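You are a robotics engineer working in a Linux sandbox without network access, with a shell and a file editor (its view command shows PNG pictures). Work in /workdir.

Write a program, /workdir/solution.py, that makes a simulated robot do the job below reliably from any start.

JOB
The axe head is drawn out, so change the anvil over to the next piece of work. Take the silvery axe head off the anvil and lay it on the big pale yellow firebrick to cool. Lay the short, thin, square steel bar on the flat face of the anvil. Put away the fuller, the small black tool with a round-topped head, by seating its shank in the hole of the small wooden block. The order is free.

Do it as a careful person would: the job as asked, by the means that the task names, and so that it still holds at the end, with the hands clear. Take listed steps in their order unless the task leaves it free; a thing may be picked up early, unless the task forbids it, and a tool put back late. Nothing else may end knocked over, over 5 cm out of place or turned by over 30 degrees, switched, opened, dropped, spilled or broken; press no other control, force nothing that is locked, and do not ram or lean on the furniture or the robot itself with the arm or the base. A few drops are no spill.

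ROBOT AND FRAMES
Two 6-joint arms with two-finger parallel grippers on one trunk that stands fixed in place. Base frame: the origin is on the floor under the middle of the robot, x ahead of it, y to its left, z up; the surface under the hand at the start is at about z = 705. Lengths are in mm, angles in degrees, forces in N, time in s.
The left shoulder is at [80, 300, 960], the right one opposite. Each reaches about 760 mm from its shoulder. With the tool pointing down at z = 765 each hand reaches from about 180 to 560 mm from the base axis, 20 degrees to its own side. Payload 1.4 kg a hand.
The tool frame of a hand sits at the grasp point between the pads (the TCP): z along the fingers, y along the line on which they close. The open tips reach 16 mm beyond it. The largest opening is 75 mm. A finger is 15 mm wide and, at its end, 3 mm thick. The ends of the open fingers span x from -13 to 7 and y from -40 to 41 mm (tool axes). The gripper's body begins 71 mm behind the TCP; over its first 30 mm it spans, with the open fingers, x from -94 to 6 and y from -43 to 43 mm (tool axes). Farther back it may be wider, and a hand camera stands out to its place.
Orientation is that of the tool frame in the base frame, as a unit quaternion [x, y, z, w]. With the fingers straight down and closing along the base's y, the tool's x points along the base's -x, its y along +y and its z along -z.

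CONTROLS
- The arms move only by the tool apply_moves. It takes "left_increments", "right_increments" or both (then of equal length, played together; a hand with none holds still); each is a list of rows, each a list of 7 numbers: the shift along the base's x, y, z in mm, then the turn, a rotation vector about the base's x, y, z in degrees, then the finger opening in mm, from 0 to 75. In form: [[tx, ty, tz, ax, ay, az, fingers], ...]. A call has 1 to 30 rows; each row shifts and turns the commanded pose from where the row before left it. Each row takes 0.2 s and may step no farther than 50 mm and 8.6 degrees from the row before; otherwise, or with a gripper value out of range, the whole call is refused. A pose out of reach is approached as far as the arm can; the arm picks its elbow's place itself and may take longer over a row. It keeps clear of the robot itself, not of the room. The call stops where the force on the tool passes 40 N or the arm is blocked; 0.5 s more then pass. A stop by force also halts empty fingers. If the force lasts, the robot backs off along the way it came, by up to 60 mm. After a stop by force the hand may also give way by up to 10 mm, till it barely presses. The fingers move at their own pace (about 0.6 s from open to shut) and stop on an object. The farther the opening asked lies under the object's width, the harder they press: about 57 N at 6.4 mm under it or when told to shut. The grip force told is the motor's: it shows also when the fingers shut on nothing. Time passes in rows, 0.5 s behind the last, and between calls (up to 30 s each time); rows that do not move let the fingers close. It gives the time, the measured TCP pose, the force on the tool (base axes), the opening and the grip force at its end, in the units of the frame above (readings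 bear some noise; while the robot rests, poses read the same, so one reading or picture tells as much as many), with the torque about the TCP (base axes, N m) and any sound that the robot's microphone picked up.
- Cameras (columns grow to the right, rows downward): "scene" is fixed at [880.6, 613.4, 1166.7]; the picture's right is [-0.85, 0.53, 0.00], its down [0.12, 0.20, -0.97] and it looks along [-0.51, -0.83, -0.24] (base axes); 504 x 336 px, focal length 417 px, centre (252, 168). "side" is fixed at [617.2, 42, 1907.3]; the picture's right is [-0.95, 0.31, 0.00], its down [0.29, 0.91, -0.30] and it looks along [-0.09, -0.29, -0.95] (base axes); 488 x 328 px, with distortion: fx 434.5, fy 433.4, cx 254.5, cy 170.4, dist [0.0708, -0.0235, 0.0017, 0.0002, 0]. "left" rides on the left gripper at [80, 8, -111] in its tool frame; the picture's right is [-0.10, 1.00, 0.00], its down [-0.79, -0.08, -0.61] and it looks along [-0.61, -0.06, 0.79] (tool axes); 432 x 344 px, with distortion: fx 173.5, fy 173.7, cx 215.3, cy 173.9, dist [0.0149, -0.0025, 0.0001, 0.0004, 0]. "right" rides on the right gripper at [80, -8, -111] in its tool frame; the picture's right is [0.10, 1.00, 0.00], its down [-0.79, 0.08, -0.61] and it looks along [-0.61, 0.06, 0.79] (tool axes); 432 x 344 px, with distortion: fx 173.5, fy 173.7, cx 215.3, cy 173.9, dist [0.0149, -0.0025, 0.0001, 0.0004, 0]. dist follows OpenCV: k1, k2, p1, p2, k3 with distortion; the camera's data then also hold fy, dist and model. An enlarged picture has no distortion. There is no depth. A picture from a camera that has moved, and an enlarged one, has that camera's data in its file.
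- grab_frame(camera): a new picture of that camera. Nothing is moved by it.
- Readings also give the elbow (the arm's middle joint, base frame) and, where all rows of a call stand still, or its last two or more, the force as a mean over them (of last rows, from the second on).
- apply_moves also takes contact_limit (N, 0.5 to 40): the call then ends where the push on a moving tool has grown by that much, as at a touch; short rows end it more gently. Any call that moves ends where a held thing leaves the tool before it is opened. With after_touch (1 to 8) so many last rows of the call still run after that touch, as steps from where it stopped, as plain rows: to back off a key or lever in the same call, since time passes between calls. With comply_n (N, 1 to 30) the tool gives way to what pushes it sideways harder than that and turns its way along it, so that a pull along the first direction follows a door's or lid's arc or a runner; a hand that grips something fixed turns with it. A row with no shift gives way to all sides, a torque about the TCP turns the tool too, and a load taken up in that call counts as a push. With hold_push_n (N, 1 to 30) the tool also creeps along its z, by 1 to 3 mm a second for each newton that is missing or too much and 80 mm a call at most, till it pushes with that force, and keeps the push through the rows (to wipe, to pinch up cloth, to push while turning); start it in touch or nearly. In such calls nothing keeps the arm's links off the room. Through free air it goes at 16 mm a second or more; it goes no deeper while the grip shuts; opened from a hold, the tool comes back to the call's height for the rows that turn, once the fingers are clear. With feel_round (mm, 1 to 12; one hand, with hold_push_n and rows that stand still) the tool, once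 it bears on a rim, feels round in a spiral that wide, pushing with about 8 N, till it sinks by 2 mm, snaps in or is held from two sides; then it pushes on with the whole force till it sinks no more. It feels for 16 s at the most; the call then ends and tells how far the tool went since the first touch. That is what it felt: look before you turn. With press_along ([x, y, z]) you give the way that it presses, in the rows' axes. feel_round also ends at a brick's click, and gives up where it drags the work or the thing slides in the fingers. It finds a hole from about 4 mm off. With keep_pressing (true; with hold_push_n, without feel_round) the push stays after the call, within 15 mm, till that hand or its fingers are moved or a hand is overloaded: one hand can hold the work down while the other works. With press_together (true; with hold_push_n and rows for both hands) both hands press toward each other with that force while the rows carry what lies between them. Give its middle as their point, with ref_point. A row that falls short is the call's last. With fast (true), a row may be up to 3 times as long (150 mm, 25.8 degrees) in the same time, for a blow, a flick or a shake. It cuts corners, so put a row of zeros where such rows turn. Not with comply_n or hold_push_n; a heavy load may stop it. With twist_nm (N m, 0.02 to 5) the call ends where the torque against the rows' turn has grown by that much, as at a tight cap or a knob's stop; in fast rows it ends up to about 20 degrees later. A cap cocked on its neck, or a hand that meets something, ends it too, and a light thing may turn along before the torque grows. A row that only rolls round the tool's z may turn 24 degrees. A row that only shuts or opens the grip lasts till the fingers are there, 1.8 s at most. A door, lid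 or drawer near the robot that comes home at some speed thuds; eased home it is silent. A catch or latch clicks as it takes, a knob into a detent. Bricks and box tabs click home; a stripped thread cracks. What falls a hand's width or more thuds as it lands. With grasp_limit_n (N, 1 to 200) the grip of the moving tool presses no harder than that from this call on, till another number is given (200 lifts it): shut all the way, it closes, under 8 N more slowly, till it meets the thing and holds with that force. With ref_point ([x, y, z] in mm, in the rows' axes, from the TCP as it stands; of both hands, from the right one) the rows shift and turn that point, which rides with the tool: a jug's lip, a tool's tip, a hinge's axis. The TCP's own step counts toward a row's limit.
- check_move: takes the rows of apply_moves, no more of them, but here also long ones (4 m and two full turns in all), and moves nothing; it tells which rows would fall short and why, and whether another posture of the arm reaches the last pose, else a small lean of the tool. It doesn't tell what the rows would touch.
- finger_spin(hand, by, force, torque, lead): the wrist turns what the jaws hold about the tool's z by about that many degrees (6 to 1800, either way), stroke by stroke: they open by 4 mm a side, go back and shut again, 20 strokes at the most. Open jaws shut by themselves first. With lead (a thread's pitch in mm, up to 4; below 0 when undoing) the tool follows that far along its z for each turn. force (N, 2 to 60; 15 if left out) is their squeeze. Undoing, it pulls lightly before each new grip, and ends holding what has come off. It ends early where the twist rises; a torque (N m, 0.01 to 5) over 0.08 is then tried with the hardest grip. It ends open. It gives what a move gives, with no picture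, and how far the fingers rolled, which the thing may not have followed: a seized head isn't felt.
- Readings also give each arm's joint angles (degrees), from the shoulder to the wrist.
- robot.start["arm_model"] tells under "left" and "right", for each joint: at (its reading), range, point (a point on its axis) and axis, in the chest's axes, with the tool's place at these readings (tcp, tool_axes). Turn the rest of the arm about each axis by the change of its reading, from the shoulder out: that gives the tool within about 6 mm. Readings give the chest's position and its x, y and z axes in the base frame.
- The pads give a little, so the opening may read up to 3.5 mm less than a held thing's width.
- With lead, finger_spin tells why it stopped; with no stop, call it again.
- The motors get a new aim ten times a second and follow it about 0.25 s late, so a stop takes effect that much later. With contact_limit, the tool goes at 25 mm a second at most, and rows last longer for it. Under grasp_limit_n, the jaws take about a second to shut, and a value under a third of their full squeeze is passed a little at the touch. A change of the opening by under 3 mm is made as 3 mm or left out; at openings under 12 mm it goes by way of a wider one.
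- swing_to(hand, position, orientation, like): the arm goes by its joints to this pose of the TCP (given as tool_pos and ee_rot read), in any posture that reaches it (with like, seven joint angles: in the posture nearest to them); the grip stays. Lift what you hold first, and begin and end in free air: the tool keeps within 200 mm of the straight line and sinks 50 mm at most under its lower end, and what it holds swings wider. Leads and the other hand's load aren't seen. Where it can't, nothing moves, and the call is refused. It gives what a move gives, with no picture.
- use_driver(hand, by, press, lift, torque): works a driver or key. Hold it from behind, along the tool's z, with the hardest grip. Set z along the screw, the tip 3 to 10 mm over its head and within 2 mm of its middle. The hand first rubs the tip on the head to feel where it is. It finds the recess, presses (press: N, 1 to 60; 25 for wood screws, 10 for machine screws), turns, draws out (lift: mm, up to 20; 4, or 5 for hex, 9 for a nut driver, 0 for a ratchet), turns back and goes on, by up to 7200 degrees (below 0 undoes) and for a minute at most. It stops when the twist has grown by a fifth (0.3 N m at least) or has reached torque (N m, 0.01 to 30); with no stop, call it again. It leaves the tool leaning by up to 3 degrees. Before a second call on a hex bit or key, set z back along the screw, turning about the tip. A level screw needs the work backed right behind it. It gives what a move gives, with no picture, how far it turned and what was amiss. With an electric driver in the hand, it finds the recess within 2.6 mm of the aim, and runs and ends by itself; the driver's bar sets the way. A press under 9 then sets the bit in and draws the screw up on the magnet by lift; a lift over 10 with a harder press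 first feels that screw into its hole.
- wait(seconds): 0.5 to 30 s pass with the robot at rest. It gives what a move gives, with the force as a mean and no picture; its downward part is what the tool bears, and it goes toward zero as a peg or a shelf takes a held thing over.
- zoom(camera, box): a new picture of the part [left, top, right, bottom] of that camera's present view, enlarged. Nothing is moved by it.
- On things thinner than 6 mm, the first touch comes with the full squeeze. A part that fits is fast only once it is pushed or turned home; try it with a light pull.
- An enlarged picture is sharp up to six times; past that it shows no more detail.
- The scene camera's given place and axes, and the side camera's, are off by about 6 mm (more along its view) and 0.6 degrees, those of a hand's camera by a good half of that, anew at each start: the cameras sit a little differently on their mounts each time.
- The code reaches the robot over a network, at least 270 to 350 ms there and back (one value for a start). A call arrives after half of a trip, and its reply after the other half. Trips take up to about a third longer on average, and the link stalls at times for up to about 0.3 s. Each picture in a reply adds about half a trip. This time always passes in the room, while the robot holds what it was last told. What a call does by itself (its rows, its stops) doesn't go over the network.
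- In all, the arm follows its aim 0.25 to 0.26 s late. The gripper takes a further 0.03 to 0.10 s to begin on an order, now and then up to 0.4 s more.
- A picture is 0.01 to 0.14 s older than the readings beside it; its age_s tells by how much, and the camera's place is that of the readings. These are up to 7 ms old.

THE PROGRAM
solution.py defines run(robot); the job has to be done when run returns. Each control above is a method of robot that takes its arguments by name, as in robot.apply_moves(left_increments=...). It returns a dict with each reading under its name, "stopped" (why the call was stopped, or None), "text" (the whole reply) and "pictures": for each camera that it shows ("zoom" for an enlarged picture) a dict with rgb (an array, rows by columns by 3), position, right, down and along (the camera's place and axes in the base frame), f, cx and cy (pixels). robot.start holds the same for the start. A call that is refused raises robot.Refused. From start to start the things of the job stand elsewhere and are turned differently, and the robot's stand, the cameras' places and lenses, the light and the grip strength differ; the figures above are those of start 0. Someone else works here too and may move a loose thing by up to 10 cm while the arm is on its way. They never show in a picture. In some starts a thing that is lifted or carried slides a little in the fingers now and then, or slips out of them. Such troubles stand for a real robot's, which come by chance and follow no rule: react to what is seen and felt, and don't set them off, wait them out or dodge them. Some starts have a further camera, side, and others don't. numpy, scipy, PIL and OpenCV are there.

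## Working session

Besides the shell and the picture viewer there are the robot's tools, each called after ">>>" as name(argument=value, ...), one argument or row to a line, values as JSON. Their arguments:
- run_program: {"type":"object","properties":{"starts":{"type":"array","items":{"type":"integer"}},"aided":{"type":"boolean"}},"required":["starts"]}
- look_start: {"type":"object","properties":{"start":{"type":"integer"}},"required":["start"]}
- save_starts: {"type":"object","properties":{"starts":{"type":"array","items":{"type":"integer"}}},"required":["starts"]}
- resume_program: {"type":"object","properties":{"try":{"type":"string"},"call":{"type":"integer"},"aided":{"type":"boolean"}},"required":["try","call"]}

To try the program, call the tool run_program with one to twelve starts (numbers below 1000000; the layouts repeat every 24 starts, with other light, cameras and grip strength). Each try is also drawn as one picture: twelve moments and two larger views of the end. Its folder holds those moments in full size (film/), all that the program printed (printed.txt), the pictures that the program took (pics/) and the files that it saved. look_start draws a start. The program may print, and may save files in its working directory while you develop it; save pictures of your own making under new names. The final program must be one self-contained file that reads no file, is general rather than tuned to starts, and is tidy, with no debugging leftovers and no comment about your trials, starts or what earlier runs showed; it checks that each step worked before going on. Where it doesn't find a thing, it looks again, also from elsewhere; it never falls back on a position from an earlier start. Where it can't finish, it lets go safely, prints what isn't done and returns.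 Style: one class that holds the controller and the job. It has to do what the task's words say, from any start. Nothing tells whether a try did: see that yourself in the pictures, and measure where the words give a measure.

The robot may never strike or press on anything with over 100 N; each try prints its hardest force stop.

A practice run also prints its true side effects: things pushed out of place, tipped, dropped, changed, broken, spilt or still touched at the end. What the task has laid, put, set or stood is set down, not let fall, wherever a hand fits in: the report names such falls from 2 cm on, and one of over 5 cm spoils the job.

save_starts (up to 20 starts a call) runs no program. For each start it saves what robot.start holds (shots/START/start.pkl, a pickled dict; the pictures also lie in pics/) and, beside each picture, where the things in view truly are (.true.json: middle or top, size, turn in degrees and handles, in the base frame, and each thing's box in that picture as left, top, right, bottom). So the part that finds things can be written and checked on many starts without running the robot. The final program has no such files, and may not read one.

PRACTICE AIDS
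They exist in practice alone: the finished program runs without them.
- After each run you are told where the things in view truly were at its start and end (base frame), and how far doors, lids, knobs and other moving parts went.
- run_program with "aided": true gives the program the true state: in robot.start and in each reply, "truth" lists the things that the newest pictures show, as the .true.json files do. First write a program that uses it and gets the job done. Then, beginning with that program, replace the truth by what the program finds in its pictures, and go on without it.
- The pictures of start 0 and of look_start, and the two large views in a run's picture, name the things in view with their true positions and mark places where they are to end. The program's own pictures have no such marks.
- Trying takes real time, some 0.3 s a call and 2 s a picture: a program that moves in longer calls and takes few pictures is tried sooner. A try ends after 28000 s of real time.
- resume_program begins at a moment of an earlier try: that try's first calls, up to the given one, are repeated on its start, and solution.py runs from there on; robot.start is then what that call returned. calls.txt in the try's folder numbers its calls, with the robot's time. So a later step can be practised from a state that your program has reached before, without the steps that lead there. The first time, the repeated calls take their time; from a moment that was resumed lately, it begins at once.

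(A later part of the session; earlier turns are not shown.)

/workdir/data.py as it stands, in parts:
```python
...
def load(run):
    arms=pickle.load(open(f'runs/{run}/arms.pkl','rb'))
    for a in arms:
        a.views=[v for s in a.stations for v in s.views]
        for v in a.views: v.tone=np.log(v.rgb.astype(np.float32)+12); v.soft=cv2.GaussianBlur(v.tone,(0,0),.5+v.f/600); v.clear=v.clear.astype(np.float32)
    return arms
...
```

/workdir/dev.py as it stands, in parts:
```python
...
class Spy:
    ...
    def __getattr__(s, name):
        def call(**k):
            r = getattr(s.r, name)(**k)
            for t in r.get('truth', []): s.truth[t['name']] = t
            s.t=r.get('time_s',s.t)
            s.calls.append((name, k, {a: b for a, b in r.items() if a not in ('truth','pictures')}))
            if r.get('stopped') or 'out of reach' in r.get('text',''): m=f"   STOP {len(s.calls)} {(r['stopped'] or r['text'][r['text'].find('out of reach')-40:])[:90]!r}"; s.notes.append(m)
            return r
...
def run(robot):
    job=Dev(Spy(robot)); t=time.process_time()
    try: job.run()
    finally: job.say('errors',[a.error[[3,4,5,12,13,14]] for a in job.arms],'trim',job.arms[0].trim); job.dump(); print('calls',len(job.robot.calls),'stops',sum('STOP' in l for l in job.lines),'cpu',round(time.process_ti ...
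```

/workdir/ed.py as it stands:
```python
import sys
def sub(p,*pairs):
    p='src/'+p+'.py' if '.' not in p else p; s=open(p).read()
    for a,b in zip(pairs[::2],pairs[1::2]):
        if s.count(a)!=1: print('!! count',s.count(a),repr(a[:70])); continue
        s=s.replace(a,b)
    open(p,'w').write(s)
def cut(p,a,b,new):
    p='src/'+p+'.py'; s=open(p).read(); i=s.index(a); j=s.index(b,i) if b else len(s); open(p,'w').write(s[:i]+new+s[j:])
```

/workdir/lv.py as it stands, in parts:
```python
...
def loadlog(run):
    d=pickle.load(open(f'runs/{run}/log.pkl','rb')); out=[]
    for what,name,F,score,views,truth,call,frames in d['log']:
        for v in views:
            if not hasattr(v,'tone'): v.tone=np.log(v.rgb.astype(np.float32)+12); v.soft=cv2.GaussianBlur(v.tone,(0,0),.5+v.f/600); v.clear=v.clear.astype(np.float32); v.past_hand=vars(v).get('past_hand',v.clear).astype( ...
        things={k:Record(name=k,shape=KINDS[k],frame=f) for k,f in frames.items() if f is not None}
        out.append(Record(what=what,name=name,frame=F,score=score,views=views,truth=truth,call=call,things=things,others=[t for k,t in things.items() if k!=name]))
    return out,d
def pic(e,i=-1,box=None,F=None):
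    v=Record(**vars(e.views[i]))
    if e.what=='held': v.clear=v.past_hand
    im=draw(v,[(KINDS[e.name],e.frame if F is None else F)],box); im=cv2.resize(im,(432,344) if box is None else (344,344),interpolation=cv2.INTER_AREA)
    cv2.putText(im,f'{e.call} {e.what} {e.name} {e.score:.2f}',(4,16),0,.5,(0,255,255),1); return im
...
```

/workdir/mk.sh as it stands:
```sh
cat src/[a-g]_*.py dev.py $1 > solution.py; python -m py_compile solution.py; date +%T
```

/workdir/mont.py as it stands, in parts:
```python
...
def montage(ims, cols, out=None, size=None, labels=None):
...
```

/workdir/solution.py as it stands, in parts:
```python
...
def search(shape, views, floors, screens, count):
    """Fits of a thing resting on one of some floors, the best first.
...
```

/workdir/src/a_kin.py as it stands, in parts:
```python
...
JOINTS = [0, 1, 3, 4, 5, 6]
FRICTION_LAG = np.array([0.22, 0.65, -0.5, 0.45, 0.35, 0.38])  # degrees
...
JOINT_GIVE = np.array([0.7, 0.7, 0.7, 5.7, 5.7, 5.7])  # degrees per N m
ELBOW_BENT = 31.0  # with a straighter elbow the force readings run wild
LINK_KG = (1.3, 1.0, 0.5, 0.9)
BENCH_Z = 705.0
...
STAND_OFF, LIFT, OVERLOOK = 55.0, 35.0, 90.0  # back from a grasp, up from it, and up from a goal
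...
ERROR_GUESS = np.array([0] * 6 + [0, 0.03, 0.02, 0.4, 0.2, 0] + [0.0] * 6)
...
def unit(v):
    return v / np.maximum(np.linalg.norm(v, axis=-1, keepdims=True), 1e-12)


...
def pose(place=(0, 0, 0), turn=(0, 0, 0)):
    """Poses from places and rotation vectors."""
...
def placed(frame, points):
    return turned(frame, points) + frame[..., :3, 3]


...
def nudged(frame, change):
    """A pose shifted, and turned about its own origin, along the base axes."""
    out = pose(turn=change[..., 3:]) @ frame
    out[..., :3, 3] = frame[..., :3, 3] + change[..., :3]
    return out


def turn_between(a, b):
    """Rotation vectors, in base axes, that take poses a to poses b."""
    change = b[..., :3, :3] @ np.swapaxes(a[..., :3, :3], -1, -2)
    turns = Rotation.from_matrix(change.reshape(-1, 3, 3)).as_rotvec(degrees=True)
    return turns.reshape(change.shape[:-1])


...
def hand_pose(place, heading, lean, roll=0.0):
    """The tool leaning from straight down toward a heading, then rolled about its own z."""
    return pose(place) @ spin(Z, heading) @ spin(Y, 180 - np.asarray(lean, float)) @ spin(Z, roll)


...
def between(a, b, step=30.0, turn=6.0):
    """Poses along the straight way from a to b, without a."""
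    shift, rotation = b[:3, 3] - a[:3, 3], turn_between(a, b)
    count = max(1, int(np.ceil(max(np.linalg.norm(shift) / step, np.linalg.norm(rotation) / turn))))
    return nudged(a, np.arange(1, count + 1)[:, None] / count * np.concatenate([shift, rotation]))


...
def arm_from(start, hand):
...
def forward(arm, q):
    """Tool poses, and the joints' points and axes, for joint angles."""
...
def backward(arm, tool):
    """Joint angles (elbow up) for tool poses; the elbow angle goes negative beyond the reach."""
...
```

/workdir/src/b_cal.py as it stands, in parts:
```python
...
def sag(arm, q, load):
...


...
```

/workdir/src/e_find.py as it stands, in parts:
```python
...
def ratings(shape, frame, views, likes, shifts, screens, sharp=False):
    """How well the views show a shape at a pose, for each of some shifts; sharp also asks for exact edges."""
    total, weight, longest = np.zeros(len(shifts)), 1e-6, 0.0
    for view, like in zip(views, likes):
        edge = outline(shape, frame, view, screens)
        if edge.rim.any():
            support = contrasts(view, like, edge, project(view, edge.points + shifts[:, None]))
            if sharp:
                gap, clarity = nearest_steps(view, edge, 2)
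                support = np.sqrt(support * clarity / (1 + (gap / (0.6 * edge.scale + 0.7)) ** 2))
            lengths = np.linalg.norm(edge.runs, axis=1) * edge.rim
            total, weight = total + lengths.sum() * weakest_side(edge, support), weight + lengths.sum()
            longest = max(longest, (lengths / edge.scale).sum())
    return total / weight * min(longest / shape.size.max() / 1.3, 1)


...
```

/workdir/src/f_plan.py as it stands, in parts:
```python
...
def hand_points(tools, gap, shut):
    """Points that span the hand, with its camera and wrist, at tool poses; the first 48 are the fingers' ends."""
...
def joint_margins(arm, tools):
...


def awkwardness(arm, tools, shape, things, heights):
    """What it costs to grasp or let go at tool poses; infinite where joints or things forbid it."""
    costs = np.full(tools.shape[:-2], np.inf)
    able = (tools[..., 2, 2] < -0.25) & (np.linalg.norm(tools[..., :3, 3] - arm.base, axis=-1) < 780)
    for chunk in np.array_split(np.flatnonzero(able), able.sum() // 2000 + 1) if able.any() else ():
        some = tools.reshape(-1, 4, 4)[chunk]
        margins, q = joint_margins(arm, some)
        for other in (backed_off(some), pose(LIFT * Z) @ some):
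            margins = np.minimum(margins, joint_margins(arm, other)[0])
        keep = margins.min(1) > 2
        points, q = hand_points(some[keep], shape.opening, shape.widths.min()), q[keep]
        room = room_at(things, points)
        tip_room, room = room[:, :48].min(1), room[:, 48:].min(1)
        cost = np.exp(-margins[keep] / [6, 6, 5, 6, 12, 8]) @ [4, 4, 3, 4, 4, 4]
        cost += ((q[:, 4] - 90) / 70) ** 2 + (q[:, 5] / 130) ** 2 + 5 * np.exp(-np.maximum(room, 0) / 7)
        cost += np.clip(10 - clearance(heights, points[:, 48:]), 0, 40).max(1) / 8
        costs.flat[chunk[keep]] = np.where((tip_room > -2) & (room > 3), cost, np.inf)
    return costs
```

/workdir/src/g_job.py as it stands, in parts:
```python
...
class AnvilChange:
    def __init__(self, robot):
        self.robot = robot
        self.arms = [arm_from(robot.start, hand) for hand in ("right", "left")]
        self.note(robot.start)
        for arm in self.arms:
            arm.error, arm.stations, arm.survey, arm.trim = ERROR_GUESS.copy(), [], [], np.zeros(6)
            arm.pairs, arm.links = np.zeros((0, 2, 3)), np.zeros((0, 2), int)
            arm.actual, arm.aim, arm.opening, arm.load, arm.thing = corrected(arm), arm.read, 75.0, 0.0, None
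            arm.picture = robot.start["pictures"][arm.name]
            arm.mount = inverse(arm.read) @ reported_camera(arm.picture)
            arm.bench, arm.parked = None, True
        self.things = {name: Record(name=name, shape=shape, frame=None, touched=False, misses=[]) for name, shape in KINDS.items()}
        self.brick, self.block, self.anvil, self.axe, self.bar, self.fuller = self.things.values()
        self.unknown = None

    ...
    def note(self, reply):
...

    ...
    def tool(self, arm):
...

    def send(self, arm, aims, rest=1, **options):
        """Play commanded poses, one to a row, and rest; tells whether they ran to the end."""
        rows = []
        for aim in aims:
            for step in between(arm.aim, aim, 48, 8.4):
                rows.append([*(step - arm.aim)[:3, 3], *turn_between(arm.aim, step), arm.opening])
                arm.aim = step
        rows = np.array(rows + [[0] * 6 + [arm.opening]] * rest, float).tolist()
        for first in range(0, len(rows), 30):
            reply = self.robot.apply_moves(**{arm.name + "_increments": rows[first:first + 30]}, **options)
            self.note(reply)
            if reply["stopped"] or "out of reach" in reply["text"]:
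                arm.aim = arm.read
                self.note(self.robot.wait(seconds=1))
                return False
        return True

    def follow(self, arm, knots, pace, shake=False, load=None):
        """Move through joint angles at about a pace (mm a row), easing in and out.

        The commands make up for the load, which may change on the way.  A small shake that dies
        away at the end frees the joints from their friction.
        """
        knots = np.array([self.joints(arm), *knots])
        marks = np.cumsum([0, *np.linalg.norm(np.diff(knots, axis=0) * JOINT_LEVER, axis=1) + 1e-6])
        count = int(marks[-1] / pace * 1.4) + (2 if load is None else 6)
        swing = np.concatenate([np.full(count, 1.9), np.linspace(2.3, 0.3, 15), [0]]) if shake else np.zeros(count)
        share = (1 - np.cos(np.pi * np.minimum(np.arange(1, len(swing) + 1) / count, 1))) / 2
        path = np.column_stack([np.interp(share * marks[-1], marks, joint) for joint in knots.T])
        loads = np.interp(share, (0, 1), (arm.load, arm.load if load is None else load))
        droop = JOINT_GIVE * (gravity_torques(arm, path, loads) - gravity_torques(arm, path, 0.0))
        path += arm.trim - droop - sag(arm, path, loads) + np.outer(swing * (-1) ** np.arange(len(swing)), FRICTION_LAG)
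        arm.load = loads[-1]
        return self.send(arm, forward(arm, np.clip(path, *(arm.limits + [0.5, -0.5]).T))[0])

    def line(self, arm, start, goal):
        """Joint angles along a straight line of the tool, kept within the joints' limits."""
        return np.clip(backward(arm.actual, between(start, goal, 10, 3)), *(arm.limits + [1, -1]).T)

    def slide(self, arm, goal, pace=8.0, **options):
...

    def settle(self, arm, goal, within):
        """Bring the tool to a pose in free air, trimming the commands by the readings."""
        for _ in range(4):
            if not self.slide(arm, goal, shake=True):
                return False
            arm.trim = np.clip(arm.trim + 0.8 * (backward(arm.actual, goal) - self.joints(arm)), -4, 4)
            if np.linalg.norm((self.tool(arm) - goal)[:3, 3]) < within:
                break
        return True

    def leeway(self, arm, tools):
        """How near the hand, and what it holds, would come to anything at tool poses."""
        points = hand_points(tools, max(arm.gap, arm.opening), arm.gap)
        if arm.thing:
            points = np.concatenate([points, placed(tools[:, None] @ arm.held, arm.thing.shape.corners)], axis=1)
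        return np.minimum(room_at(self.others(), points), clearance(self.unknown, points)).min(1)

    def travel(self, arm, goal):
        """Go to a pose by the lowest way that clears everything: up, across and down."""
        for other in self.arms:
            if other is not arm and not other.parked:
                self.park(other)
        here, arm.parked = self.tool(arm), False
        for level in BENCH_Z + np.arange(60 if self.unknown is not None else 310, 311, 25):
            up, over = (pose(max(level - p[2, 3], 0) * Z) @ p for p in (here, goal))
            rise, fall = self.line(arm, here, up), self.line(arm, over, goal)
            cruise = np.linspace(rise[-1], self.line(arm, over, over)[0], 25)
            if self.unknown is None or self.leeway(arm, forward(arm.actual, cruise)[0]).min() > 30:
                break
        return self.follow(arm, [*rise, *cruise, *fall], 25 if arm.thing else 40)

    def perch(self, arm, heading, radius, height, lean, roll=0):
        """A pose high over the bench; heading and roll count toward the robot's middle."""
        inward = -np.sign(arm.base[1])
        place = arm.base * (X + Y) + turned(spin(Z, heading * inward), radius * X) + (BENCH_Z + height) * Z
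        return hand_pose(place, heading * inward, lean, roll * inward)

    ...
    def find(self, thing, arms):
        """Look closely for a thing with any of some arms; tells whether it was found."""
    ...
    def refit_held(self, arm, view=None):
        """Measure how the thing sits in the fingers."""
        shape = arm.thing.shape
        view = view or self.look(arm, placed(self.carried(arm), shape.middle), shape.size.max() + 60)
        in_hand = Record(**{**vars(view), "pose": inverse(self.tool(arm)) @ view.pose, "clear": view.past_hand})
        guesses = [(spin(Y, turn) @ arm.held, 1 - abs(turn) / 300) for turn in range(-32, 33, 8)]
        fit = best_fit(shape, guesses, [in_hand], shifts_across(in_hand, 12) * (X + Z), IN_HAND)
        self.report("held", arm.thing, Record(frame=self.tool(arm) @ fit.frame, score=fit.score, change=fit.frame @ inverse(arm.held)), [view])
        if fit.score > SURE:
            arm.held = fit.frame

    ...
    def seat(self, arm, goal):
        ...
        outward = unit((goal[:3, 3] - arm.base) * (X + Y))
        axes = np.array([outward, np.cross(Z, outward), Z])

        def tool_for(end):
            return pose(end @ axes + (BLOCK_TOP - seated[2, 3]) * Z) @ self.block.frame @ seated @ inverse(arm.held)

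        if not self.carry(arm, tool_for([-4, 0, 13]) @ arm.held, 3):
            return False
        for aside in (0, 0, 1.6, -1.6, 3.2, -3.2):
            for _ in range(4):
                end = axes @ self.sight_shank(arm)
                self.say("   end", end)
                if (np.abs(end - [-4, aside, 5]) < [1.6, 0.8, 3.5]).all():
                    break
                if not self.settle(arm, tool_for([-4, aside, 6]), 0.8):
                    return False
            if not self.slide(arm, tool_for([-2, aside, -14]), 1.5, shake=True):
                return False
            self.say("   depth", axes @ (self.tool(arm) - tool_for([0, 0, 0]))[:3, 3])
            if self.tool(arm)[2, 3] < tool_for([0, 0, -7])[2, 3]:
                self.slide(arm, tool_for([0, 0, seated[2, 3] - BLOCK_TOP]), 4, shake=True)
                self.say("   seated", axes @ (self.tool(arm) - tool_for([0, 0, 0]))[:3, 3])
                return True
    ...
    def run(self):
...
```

View /workdir/runs/013_start1/film.png

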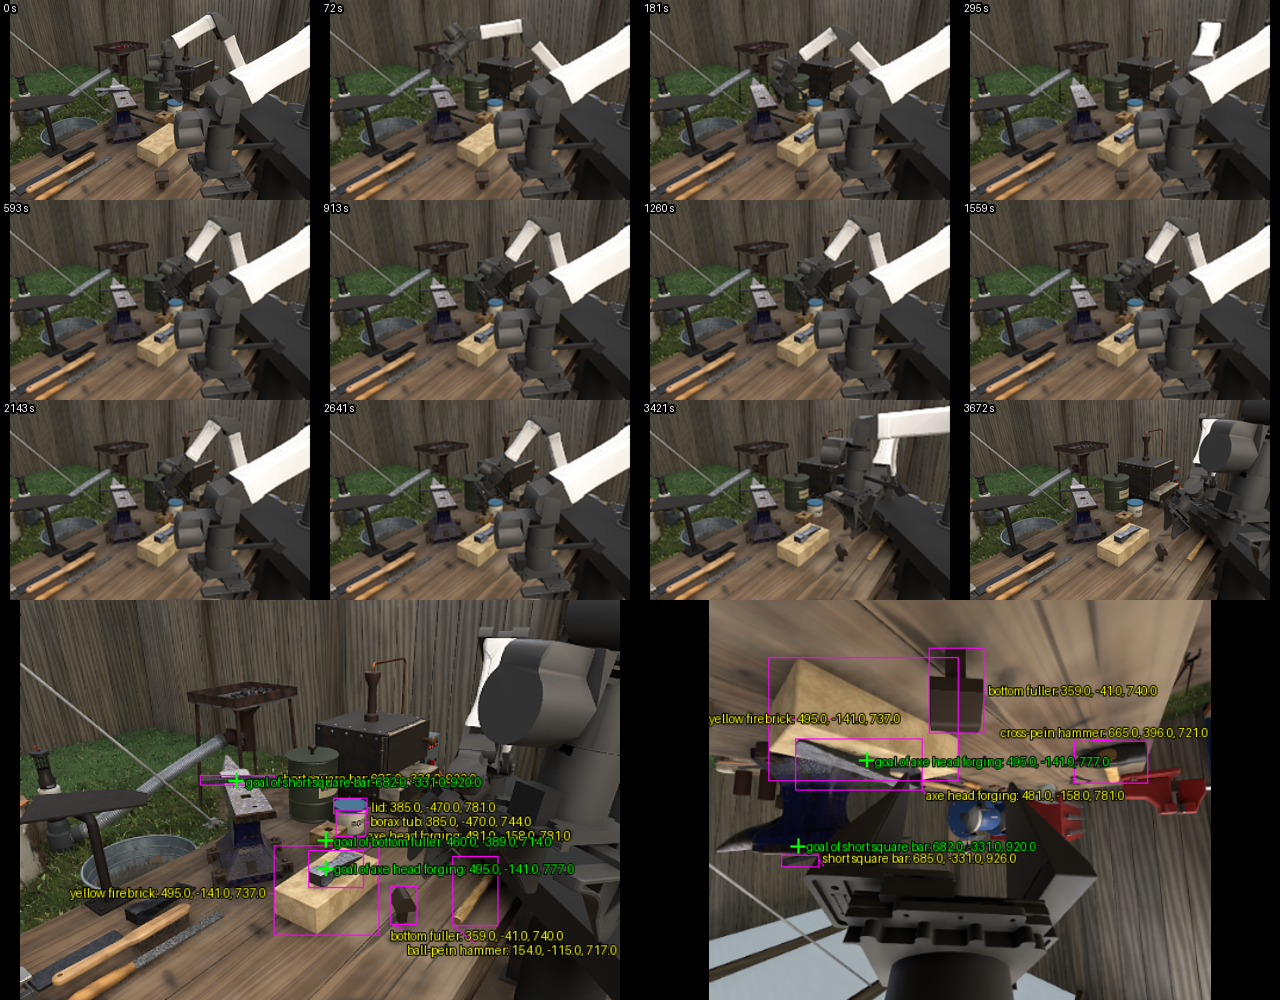

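```bash
cd /workdir && cat > k1.py <<'E'
exec(open('lv.py').read().split("if __name__")[0])
def track(run,hand='right'):
    log,d=loadlog(run); a=d['arms'][hand=='left']; st=pickle.load(open(f'shots/{run.split("start")[1]}/start.pkl','rb'))
    q=np.array(st[hand+'_joint angles'])[JOINTS]; aim=forward(a,q)[0]; out=[]
    for i,(n,k,r) in enumerate(d['calls']):
        if n!='apply_moves' or hand+'_increments' not in k: continue
        rows=np.array(k[hand+'_increments']); A=[]
        for row in rows: aim=nudged(aim,row[:6]); A.append(aim)
        q=np.array(r[hand+'_joint angles'])[JOINTS]; out.append(Record(call=i+1,aims=np.array(A),cmd=backward(a,np.array(A)),q=q,r=r,tool=forward(a,q)[0]))
        if r['stopped'] or 'out of reach' in r['text']: aim=forward(a,q)[0]
    return a,out,log
if __name__=='__main__':
    for hand in ('right','left'):
        a,T,log=track('013_start1',hand); seen=[]
        for t in T:
            if "robot's body" in t.r['text'] and not any(np.abs(t.q-s).max()<8 for s in seen):
                seen.append(t.q); P=hand_points(t.tool,75,75); J=forward(a,t.q)[1]; i=P[:,0].argmin()
                print(hand,t.call,t.tool[:3,3].round(),'nearest',P[i].round(),'cam',placed(t.tool,a.mount[:3,3]).round(),'wrist',J[3].round(),J[4].round(),t.r['text'].split('short by')[1][:9])
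    a,T,log=track('013_start1')
    for t in T:
        if 153<t.call<185: print(t.call,len(t.cmd),'cmd-q',(t.cmd[-1]-t.q),'tool',t.tool[:3,3].round(1),'aim',t.aims[-1][:3,3].round(1))
E
python k1.py
```

```text
right 752 [324. -27. 847.] nearest [ 125.  -15. 1027.] cam [189. -47. 861.] wrist [ 206.  -86. 1049.] [ 249.  -22. 1014.]  3.0 mm a
154 9 cmd-q [-1.72 -2.5   0.46  1.62 -2.25  1.88] tool [ 451.3 -383.5  851.8] aim [ 448.  -388.1  859.9]
155 29 cmd-q [-1.72 -3.2   0.06  2.22 -1.85  1.68] tool [ 449.8 -382.3  846. ] aim [ 448.  -388.1  859.9]
156 29 cmd-q [-1.85 -2.83  0.    1.76 -2.52  1.16] tool [ 449.2 -389.   842.1] aim [ 448.3 -394.1  855.1]
157 21 cmd-q [-1.89 -2.78  0.08  1.56 -2.68  0.8 ] tool [ 451.8 -389.9  841. ] aim [ 450.8 -395.   853.9]
158 19 cmd-q [-1.86 -2.75 -0.06  1.66 -2.65  0.76] tool [ 451.2 -390.   839.7] aim [ 450.8 -395.1  853. ]
160 23 cmd-q [-1.82 -2.8  -0.01  1.62 -2.51  0.9 ] tool [ 455.3 -391.7  831.2] aim [ 455.1 -397.   845. ]
161 19 cmd-q [-1.9  -2.82 -0.01  1.92 -2.61  0.89] tool [ 456.4 -391.6  831.9] aim [ 455.1 -397.   845.2]
162 19 cmd-q [-1.85 -2.84 -0.    1.72 -2.67  0.8 ] tool [ 455.6 -392.2  831.5] aim [ 455.1 -397.2  845.3]
163 19 cmd-q [-1.82 -2.56 -0.2   1.82 -2.83  0.83] tool [ 455.2 -392.5  832.8] aim [ 455.2 -396.9  845.4]
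165 19 cmd-q [-1.77 -2.75 -0.17  1.69 -2.7   0.78] tool [ 456.1 -391.7  830.5] aim [ 456.8 -396.3  844.7]
166 19 cmd-q [-1.83 -2.76 -0.28  1.79 -2.64  0.85] tool [ 456.1 -391.1  830.9] aim [ 457.  -396.2  845.5]
167 19 cmd-q [-1.87 -2.79 -0.27  1.89 -2.68  0.89] tool [ 457.  -391.4  831.7] aim [ 457.6 -396.7  846.2]
168 19 cmd-q [-1.81 -2.82 -0.18  1.99 -2.69  0.73] tool [ 458.  -392.1  832.4] aim [ 457.7 -396.9  846.5]
170 19 cmd-q [-1.86 -2.71 -0.28  1.76 -2.59  0.85] tool [ 456.5 -391.3  831.9] aim [ 457.3 -396.8  846.3]
171 19 cmd-q [-1.79 -2.82 -0.24  1.86 -2.59  0.83] tool [ 456.9 -392.3  831.3] aim [ 457.4 -397.3  846.1]
172 19 cmd-q [-1.74 -2.8  -0.22  1.66 -2.57  0.82] tool [ 456.4 -392.2  831.6] aim [ 457.5 -397.   846.5]
173 19 cmd-q [-1.79 -2.8  -0.3   1.96 -2.46  0.81] tool [ 457.  -391.3  831.6] aim [ 457.5 -396.7  846.4]
175 20 cmd-q [-1.82 -2.56 -0.51  1.85 -2.48  0.79] tool [ 456.  -391.6  832.1] aim [ 457.6 -397.2  846.6]
176 19 cmd-q [-1.95 -2.56 -0.29  1.75 -2.68  0.76] tool [ 457.8 -391.6  832.7] aim [ 458.3 -397.5  846.3]
177 19 cmd-q [-1.86 -2.63 -0.45  2.05 -2.54  0.84] tool [ 456.6 -392.1  830.9] aim [ 457.3 -397.7  845.2]
178 19 cmd-q [-1.81 -2.68 -0.45  2.05 -2.47  0.8 ] tool [ 457.3 -392.1  831.4] aim [ 458.1 -397.7  846.1]
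179 30 cmd-q [-2.12 -2.29  0.35  2.07 -3.39  0.62] tool [ 464.9 -394.8  825.9] aim [ 460.2 -399.7  833.1]
180 24 cmd-q [-1.9  -1.33  0.16  2.43 -3.52  1.04] tool [ 467.2 -395.6  825.6] aim [ 461.  -398.2  826.4]
181 11 cmd-q [-1.92 -3.79 -0.51  2.09 -2.68  0.83] tool [ 469.2 -395.7  833. ] aim [ 472.4 -402.2  855.8]
183 23 cmd-q [-1.94 -2.61 -0.38  1.6  -2.71  0.56] tool [ 456.4 -391.9  832.3] aim [ 457.9 -398.   846.9]
184 19 cmd-q [-1.94 -2.56 -0.52  1.9  -2.77  0.56] tool [ 455.9 -392.4  831.8] aim [ 457.3 -398.2  846.1]
```

```bash
cd /workdir && sed -n '/^855/,$p' /tmp/l.txt | grep -v find | head -12 | cut -c1-140; cat > probe.py <<'E'

import re
def run(robot):
    a=arm_from(robot.start,'right'); q=np.array(robot.start['right_joint angles'])[JOINTS]; T0=forward(a,q)[0]; first=True
    for lean,head in ((0,0),(45,0),(30,50)):
      for z in (740,850,1000):
        out=[]
        for y in (-200,-100,0,100):
            P=[hand_pose([460,-200,z+60],0,lean)]+[hand_pose([x,y,z],head,lean) for x in range(480,190,-10)]; rows=[]; cur=T0
            for p in P: rows.append([*(p-cur)[:3,3],*turn_between(cur,p),75]); cur=p
            t=robot.check_move(right_increments=np.array(rows).tolist())['text']
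            if first and 'body' in t: print(t[:700]); first=False
            m=re.search(r"row (\d+): the arm would meet the robot's body",t)
            if m:
                T=P[int(m.group(1))-1]; J=forward(a,backward(a,T))[1]
                out.append(f"y{y} x{T[0,3]:.0f} cam{placed(T,[80,-8,-111]).round().astype(int).tolist()} w{J[3].round().astype(int).tolist()}".replace(', ',','))
        print(lean,head,z,' | '.join(out))
E
cat src/a_kin.py probe.py > solution.py
```

```text
855 t3371 plan left fuller [368.6 -40. 727.4] y -179 t 165 s 12.57
 STOP 856 'lbow: [99.0, -241.2, 1219.1]\nright hand out of reach, approached as far as the arm can: ro'
 STOP 872 'elbow: [167.9, 203.0, 1193.1]\nleft hand out of reach, approached as far as the arm can: ro'
 STOP 876 'elbow: [178.9, 177.0, 1176.1]\nleft hand out of reach, approached as far as the arm can: ro'
 STOP 880 'lbow: [99.0, -241.2, 1219.1]\nright hand out of reach, approached as far as the arm can: ro'
 STOP 883 'lbow: [99.0, -241.2, 1219.1]\nright hand out of reach, approached as far as the arm can: ro'
 STOP 886 'lbow: [99.0, -241.2, 1219.1]\nright hand out of reach, approached as far as the arm can: ro'
 STOP 889 'lbow: [99.0, -241.2, 1219.1]\nright hand out of reach, approached as far as the arm can: ro'
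 STOP 892 'lbow: [99.0, -241.2, 1219.1]\nright hand out of reach, approached as far as the arm can: ro'
 STOP 895 'lbow: [99.0, -241.2, 1219.1]\nright hand out of reach, approached as far as the arm can: ro'
 STOP 898 'lbow: [99.0, -241.2, 1219.1]\nright hand out of reach, approached as far as the arm can: ro'
 STOP 901 'lbow: [99.1, -241.9, 1219.0]\nright hand out of reach, approached as far as the arm can: ro'
```

>>> run_program(
  starts=[1],
  aided=true,
)

```text
start 1: the program ran to its end; ended at 13 s after 36 calls; force stops 0; side effects: none; picture: runs/014_start1/film.png
truly, at the start (base frame, mm): axe head forging middle [712.0, -335.0, 926.0], turned -169.0 degrees; yellow firebrick middle [495.0, -141.0, 737.0], turned -135.0 degrees; short square bar middle [580.0, -453.0, 711.0], turned -45.0 degrees; anvil face top [682.0, -331.0, 920.0], turned -79.0 degrees; bottom fuller middle [537.0, 85.0, 740.0], turned -90.0 degrees; hole in the wooden block top [460.0, -389.0, 714.0], turned -135.0 degrees; lid middle [385.0, -470.0, 781.0], turned -135.0 degrees; borax tub middle [385.0, -470.0, 744.0], turned -135.0 degrees; cross-pein hammer middle [665.0, 396.0, 721.0], turned -135.0 degrees; oil tin lid middle [477.0, -598.0, 910.0], turned -135.0 degrees; quench oil tin middle [477.0, -598.0, 800.0], turned -135.0 degrees; ball-pein hammer middle [154.0, -115.0, 717.0], turned -135.0 degrees; forge door middle [166.0, -661.0, 887.0], turned to 0.0 degrees (shut 0.0, open 100.0)
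truly, at the end (base frame, mm): axe head forging middle [712.0, -335.0, 926.0], turned -169.0 degrees; yellow firebrick middle [495.0, -141.0, 737.0], turned -135.0 degrees; short square bar middle [580.0, -453.0, 711.0], turned -45.0 degrees; anvil face top [682.0, -331.0, 920.0], turned -79.0 degrees; bottom fuller middle [537.0, 85.0, 740.0], turned -90.0 degrees; hole in the wooden block top [460.0, -389.0, 714.0], turned -135.0 degrees; lid middle [385.0, -470.0, 781.0], turned -135.0 degrees; borax tub middle [385.0, -470.0, 744.0], turned -135.0 degrees; cross-pein hammer middle [665.0, 396.0, 721.0], turned -135.0 degrees; oil tin lid middle [477.0, -598.0, 910.0], turned -135.0 degrees; quench oil tin middle [477.0, -598.0, 800.0], turned -135.0 degrees; ball-pein hammer middle [154.0, -115.0, 717.0], turned -135.0 degrees; forge door middle [166.0, -661.0, 887.0], turned to 0.0 degrees (shut 0.0, open 100.0)
truly, parts that move: forge door turns from 0 (shut) to 100 (open) degrees: 0 at the start, 0 to 0 on the way, 0 at the end
right hand would fall short: row 25, 26, 27, 28, 29, 30 (row 25: the arm would meet the robot's body; short by 12.0 mm and 0.0 degrees; no clear posture reaches the last pose from here; it does with the tool turned by [0.0, 15.0, 0.0] degrees about the base axes)
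0 0 740 y-200 x250 cam[170,-208,851] w[294,-200,980] | y-100 x250 cam[170,-108,851] w[294,-100,980]
0 0 850 
0 0 1000 
45 0 740 y-200 x280 cam[145,-208,762] w[157,-228,946] | y-100 x280 cam[145,-108,762] w[174,-130,953] | y0 x280 cam[145,-8,762] w[182,-25,957] | y100 x280 cam[145,92,762] w[186,79,959]
45 0 850 y-200 x250 cam[115,-208,872] w[132,-230,1059]
45 0 1000 
30 50 740 y-200 x250 cam[176,-301,796] w[190,-247,972] | y-100 x250 cam[176,-201,796] w[195,-161,970] | y0 x250 cam[176,-101,796] w[202,-66,970] | y100 x250 cam[176,-1,796] w[207,33,971]
30 50 850 y-200 x200 cam[126,-301,906] w[141,-252,1081] | y-100 x200 cam[126,-201,906] w[150,-165,1080] | y0 x200 cam[126,-101,906] w[157,-67,1081] | y100 x200 cam[126,-1,906] w[161,32,1081]
30 50 1000
```

```bash
cd /workdir && python - <<'E'
from ed import *
sub('a_kin',"ELBOW_BENT =","TRUNK_X = 195.0  # a low hand's camera has to stay this far ahead of the robot's middle\nELBOW_BENT =")
sub('f_plan','''    able = (tools[..., 2, 2] < -0.25) & (np.linalg.norm(tools[..., :3, 3] - arm.base, axis=-1) < 780)
''','''    able = (tools[..., 2, 2] < -0.25) & (np.linalg.norm(tools[..., :3, 3] - arm.base, axis=-1) < 780)
    able &= placed(tools, arm.mount[:3, 3] - STAND_OFF * Z)[..., 0] > TRUNK_X
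''','''def awkwardness(''','''def joints_for(arm, tools):
    """Joint angles for tool poses; where one is out of reach, the tool leans as little as it must."""
    sideways = unit(np.cross(tools[:, :3, 3] - arm.base, Z))
    leans = np.array(sorted(np.arange(-45, 61, 1.5), key=abs))[:, None, None] * sideways
    margins, q = joint_margins(arm, nudged(tools, np.concatenate([0 * leans, leans], -1)))
    return q[np.minimum(margins.min(-1), 0.5).argmax(0), np.arange(len(tools))]


def awkwardness(''')
sub('g_job',"arm.error, arm.stations, arm.survey, arm.trim = ERROR_GUESS.copy(), [], [], np.zeros(6)","arm.error, arm.stations, arm.survey = ERROR_GUESS.copy(), [], []",
"arm.bench, arm.parked = None, True","arm.bench, arm.parked, arm.adrift = None, True, False",
"        path += arm.trim - droop - sag(arm, path, loads) + np.outer(swing * (-1) ** np.arange(len(swing)), FRICTION_LAG)",
"        path += np.outer(swing * (-1) ** np.arange(len(swing)), FRICTION_LAG) - droop - sag(arm, path, loads)",
'''                arm.aim = arm.read
                self.note(self.robot.wait(seconds=1))
                return False''','''                arm.aim, arm.adrift = arm.read, True
                if "robot's body" in reply["text"]:
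                    self.robot.apply_moves(**{arm.name + "_increments": [[8, 0, 8, 0, 0, 0, arm.opening]] * 3})
                    arm.aim = pose((24, 0, 24)) @ arm.aim
                self.note(self.robot.wait(seconds=1))
                return False''',
'''        """Joint angles along a straight line of the tool, kept within the joints' limits."""
        return np.clip(backward(arm.actual, between(start, goal, 10, 3)), *(arm.limits + [1, -1]).T)
''','''        return joints_for(arm, between(start, goal, 10, 3))
''',"range(-32, 33, 8)","range(-80, 81, 8)")
cut('g_job',"    def settle","    def leeway",'''    def settle(self, arm, goal, within):
        """Bring the tool to a pose in free air; what it still misses by is put down to the command."""
        goal = forward(arm.actual, joints_for(arm, goal[None])[0])[0]
        for _ in range(5):
            if not self.slide(arm, goal, shake=True):
                return False
            miss = np.concatenate([(self.tool(arm) - goal)[:3, 3], turn_between(goal, self.tool(arm))])
            arm.aim, arm.adrift = nudged(arm.aim, np.clip(miss, -15, 15) * (0.9 if arm.adrift else 0.7)), False
            if np.linalg.norm(miss / [1, 1, 1, 2, 2, 2]) < within:
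                break
        return True

''')
cut('g_job',"        here, arm.parked =","    def perch",'''        here, arm.parked, ways = self.tool(arm), False, []
        for level in BENCH_Z + np.arange(60 if self.unknown is not None else 310, 361, 25):
            up, over = (pose(max(level - p[2, 3], 0) * Z) @ p for p in (here, goal))
            cruise = np.linspace(*joints_for(arm, np.array([up, over])), 25)
            ways.append((np.inf if self.unknown is None else self.leeway(arm, forward(arm.actual, cruise)[0]).min(), up, cruise, over))
            if ways[-1][0] > 30:
                break
        _, up, cruise, over = max(ways, key=lambda way: way[0])
        if arm.adrift and not (self.slide(arm, up, 20) and self.settle(arm, up, 4)):
            return False
        knots = [*self.line(arm, self.tool(arm), up), *cruise, *self.line(arm, over, goal)]
        return self.follow(arm, knots, 25 if arm.thing else 40)

''')
sub('g_job','''        for aside in (0, 0, 1.6, -1.6, 3.2, -3.2):''','''        for short, aside in ((4, 0), (6, 0), (4, 1.6), (4, -1.6), (7, 3.2), (7, -3.2)):''',
"end - [-4, aside, 5]","end - [-short, aside, 5]","tool_for([-4, aside, 6])","tool_for([-short, aside, 6])")
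sub('dev.py',",'trim',job.arms[0].trim)",")","r['text'][r['text'].find('out of reach')-40:])[:90]","r['text'][r['text'].find('out of reach')+40:])[:90]")
E
cat > h1.py <<'E'
exec(open('lv.py').read().split("if __name__")[0])
exec(open('k1.py').read().split("if __name__")[0].split("\n",1)[1])
def tilt(F): return np.degrees(np.arccos(abs(F[2,2]).clip(-1,1)))
ims=[]
for run in sys.argv[2:]:
    log,d=loadlog(run)
    for e in [e for e in log if e.what=='held' and e.name==sys.argv[1]][:12]: ims.append(pic(e))
montage(ims[:24],6,'pics/a.png',size=(260,207))
E
python h1.py bar 013_start1 013_start14 013_start2; grep -h "held *bar" runs/013_start{14,2}/lines.txt | sed 's/  */ /g' | cut -c1-110
```

```text
 64 t 214 held bar [ 618.7 -489. 745.8] yaw 134 tilt 2 s 0.59 err [-1.3 -2. 3.8] true yaw -45 tilt 0 ch [ 0.1 
 68 t 233 held bar [390.8 76. 809.4] yaw -150 tilt 1 s 0.61 err [-1.2 -1. 1.4] true yaw 31 tilt 0 ch [ 2.7 0.2
 89 t 305 held bar [402.9 86.5 743.4] yaw -149 tilt 1 s 0.28 err [3.9 2.5 3.4] true yaw 31 tilt 0 ch [-5.3 -0.
 93 t 322 held bar [ 685.2 -357.6 929.6] yaw -178 tilt 9 s 0.30 err [ 4.2 -4.6 -1.4] true yaw 2 tilt 5 ch [1.5
 60 t 208 held bar [ 577.1 -518.3 728.8] yaw 135 tilt 3 s 0.48 err [-1.9 4.7 -6.2] true yaw -45 tilt 1 ch [ 4.
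 65 t 230 held bar [352. 39.2 810.8] yaw 180 tilt 1 s 0.61 err [-10. -1.8 -2.2] true yaw 0 tilt 3 ch [ 1.4 -0.
 86 t 302 held bar [364.8 42.6 738.7] yaw 179 tilt 23 s 0.26 err [-5.2 -0.4 -1.3] true yaw -1 tilt 1 ch [ 0.4 
 90 t 320 held bar [ 653.7 -389.9 942.6] yaw -179 tilt 5 s 0.19 err [1.7 1.1 4.6] true yaw 1 tilt 11 ch [-11.7Traceback (most recent call last):
  File "/workdir/h1.py", line 2, in <module>
    exec(open('k1.py').read().split("if __name__")[0].split("\n",1)[1])
         ~~~~~~~~~~~~~~~~~~~~~~~~~~~~~~~~~~~~~~~~~~~~~~~~~~~~~~~~~~^^^
IndexError: list index out of range
```

View /workdir/pics/a.png

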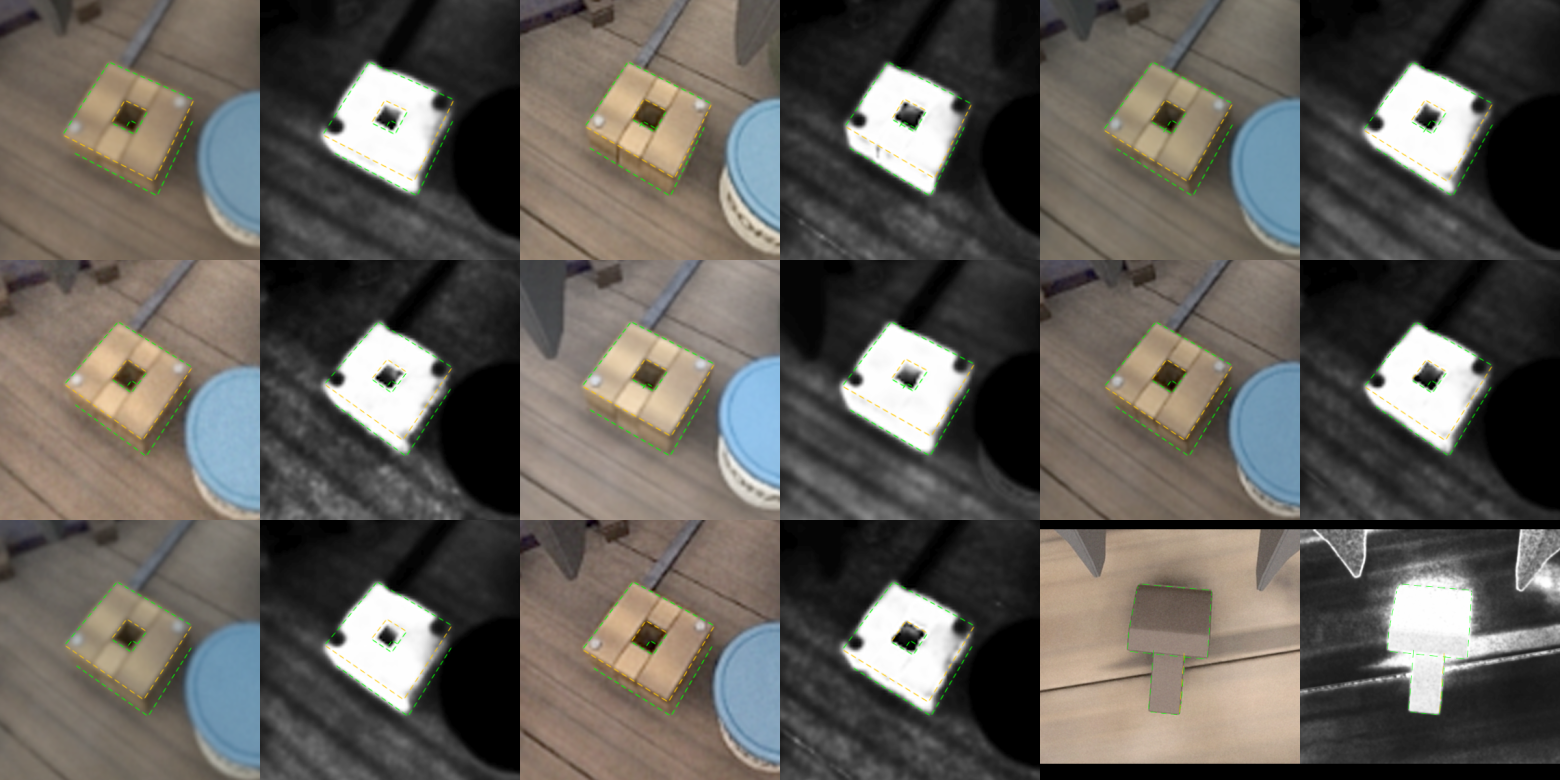

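```bash
cd /workdir && sed -i 2d h1.py && python h1.py bar 013_start1 013_start14 013_start2
```

```text
(no output)
```

View /workdir/pics/a.png

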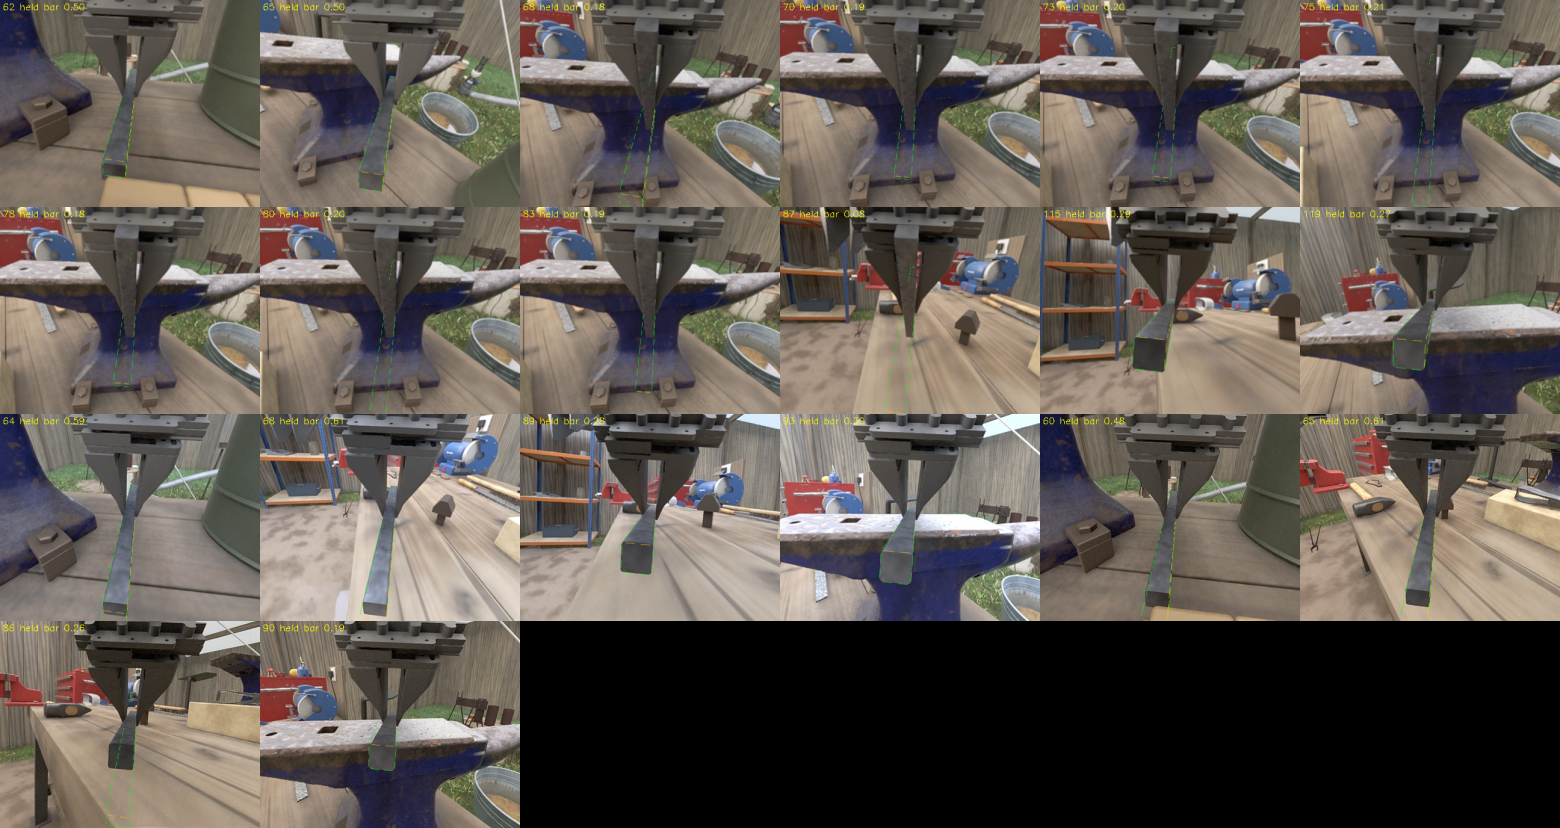

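```bash
cd /workdir && python - <<'E'
from ed import *
sub('e_find',"    return total / weight * min(longest / shape.size.max() / 1.3, 1)",
"    enough = shape.size.max() * (1.3 if len(views) > 1 else 0.5)  # a single close view may show the thing end on\n    return total / weight * min(longest / enough, 1)")
E
sh mk.sh
```

```text
03:16:17
```

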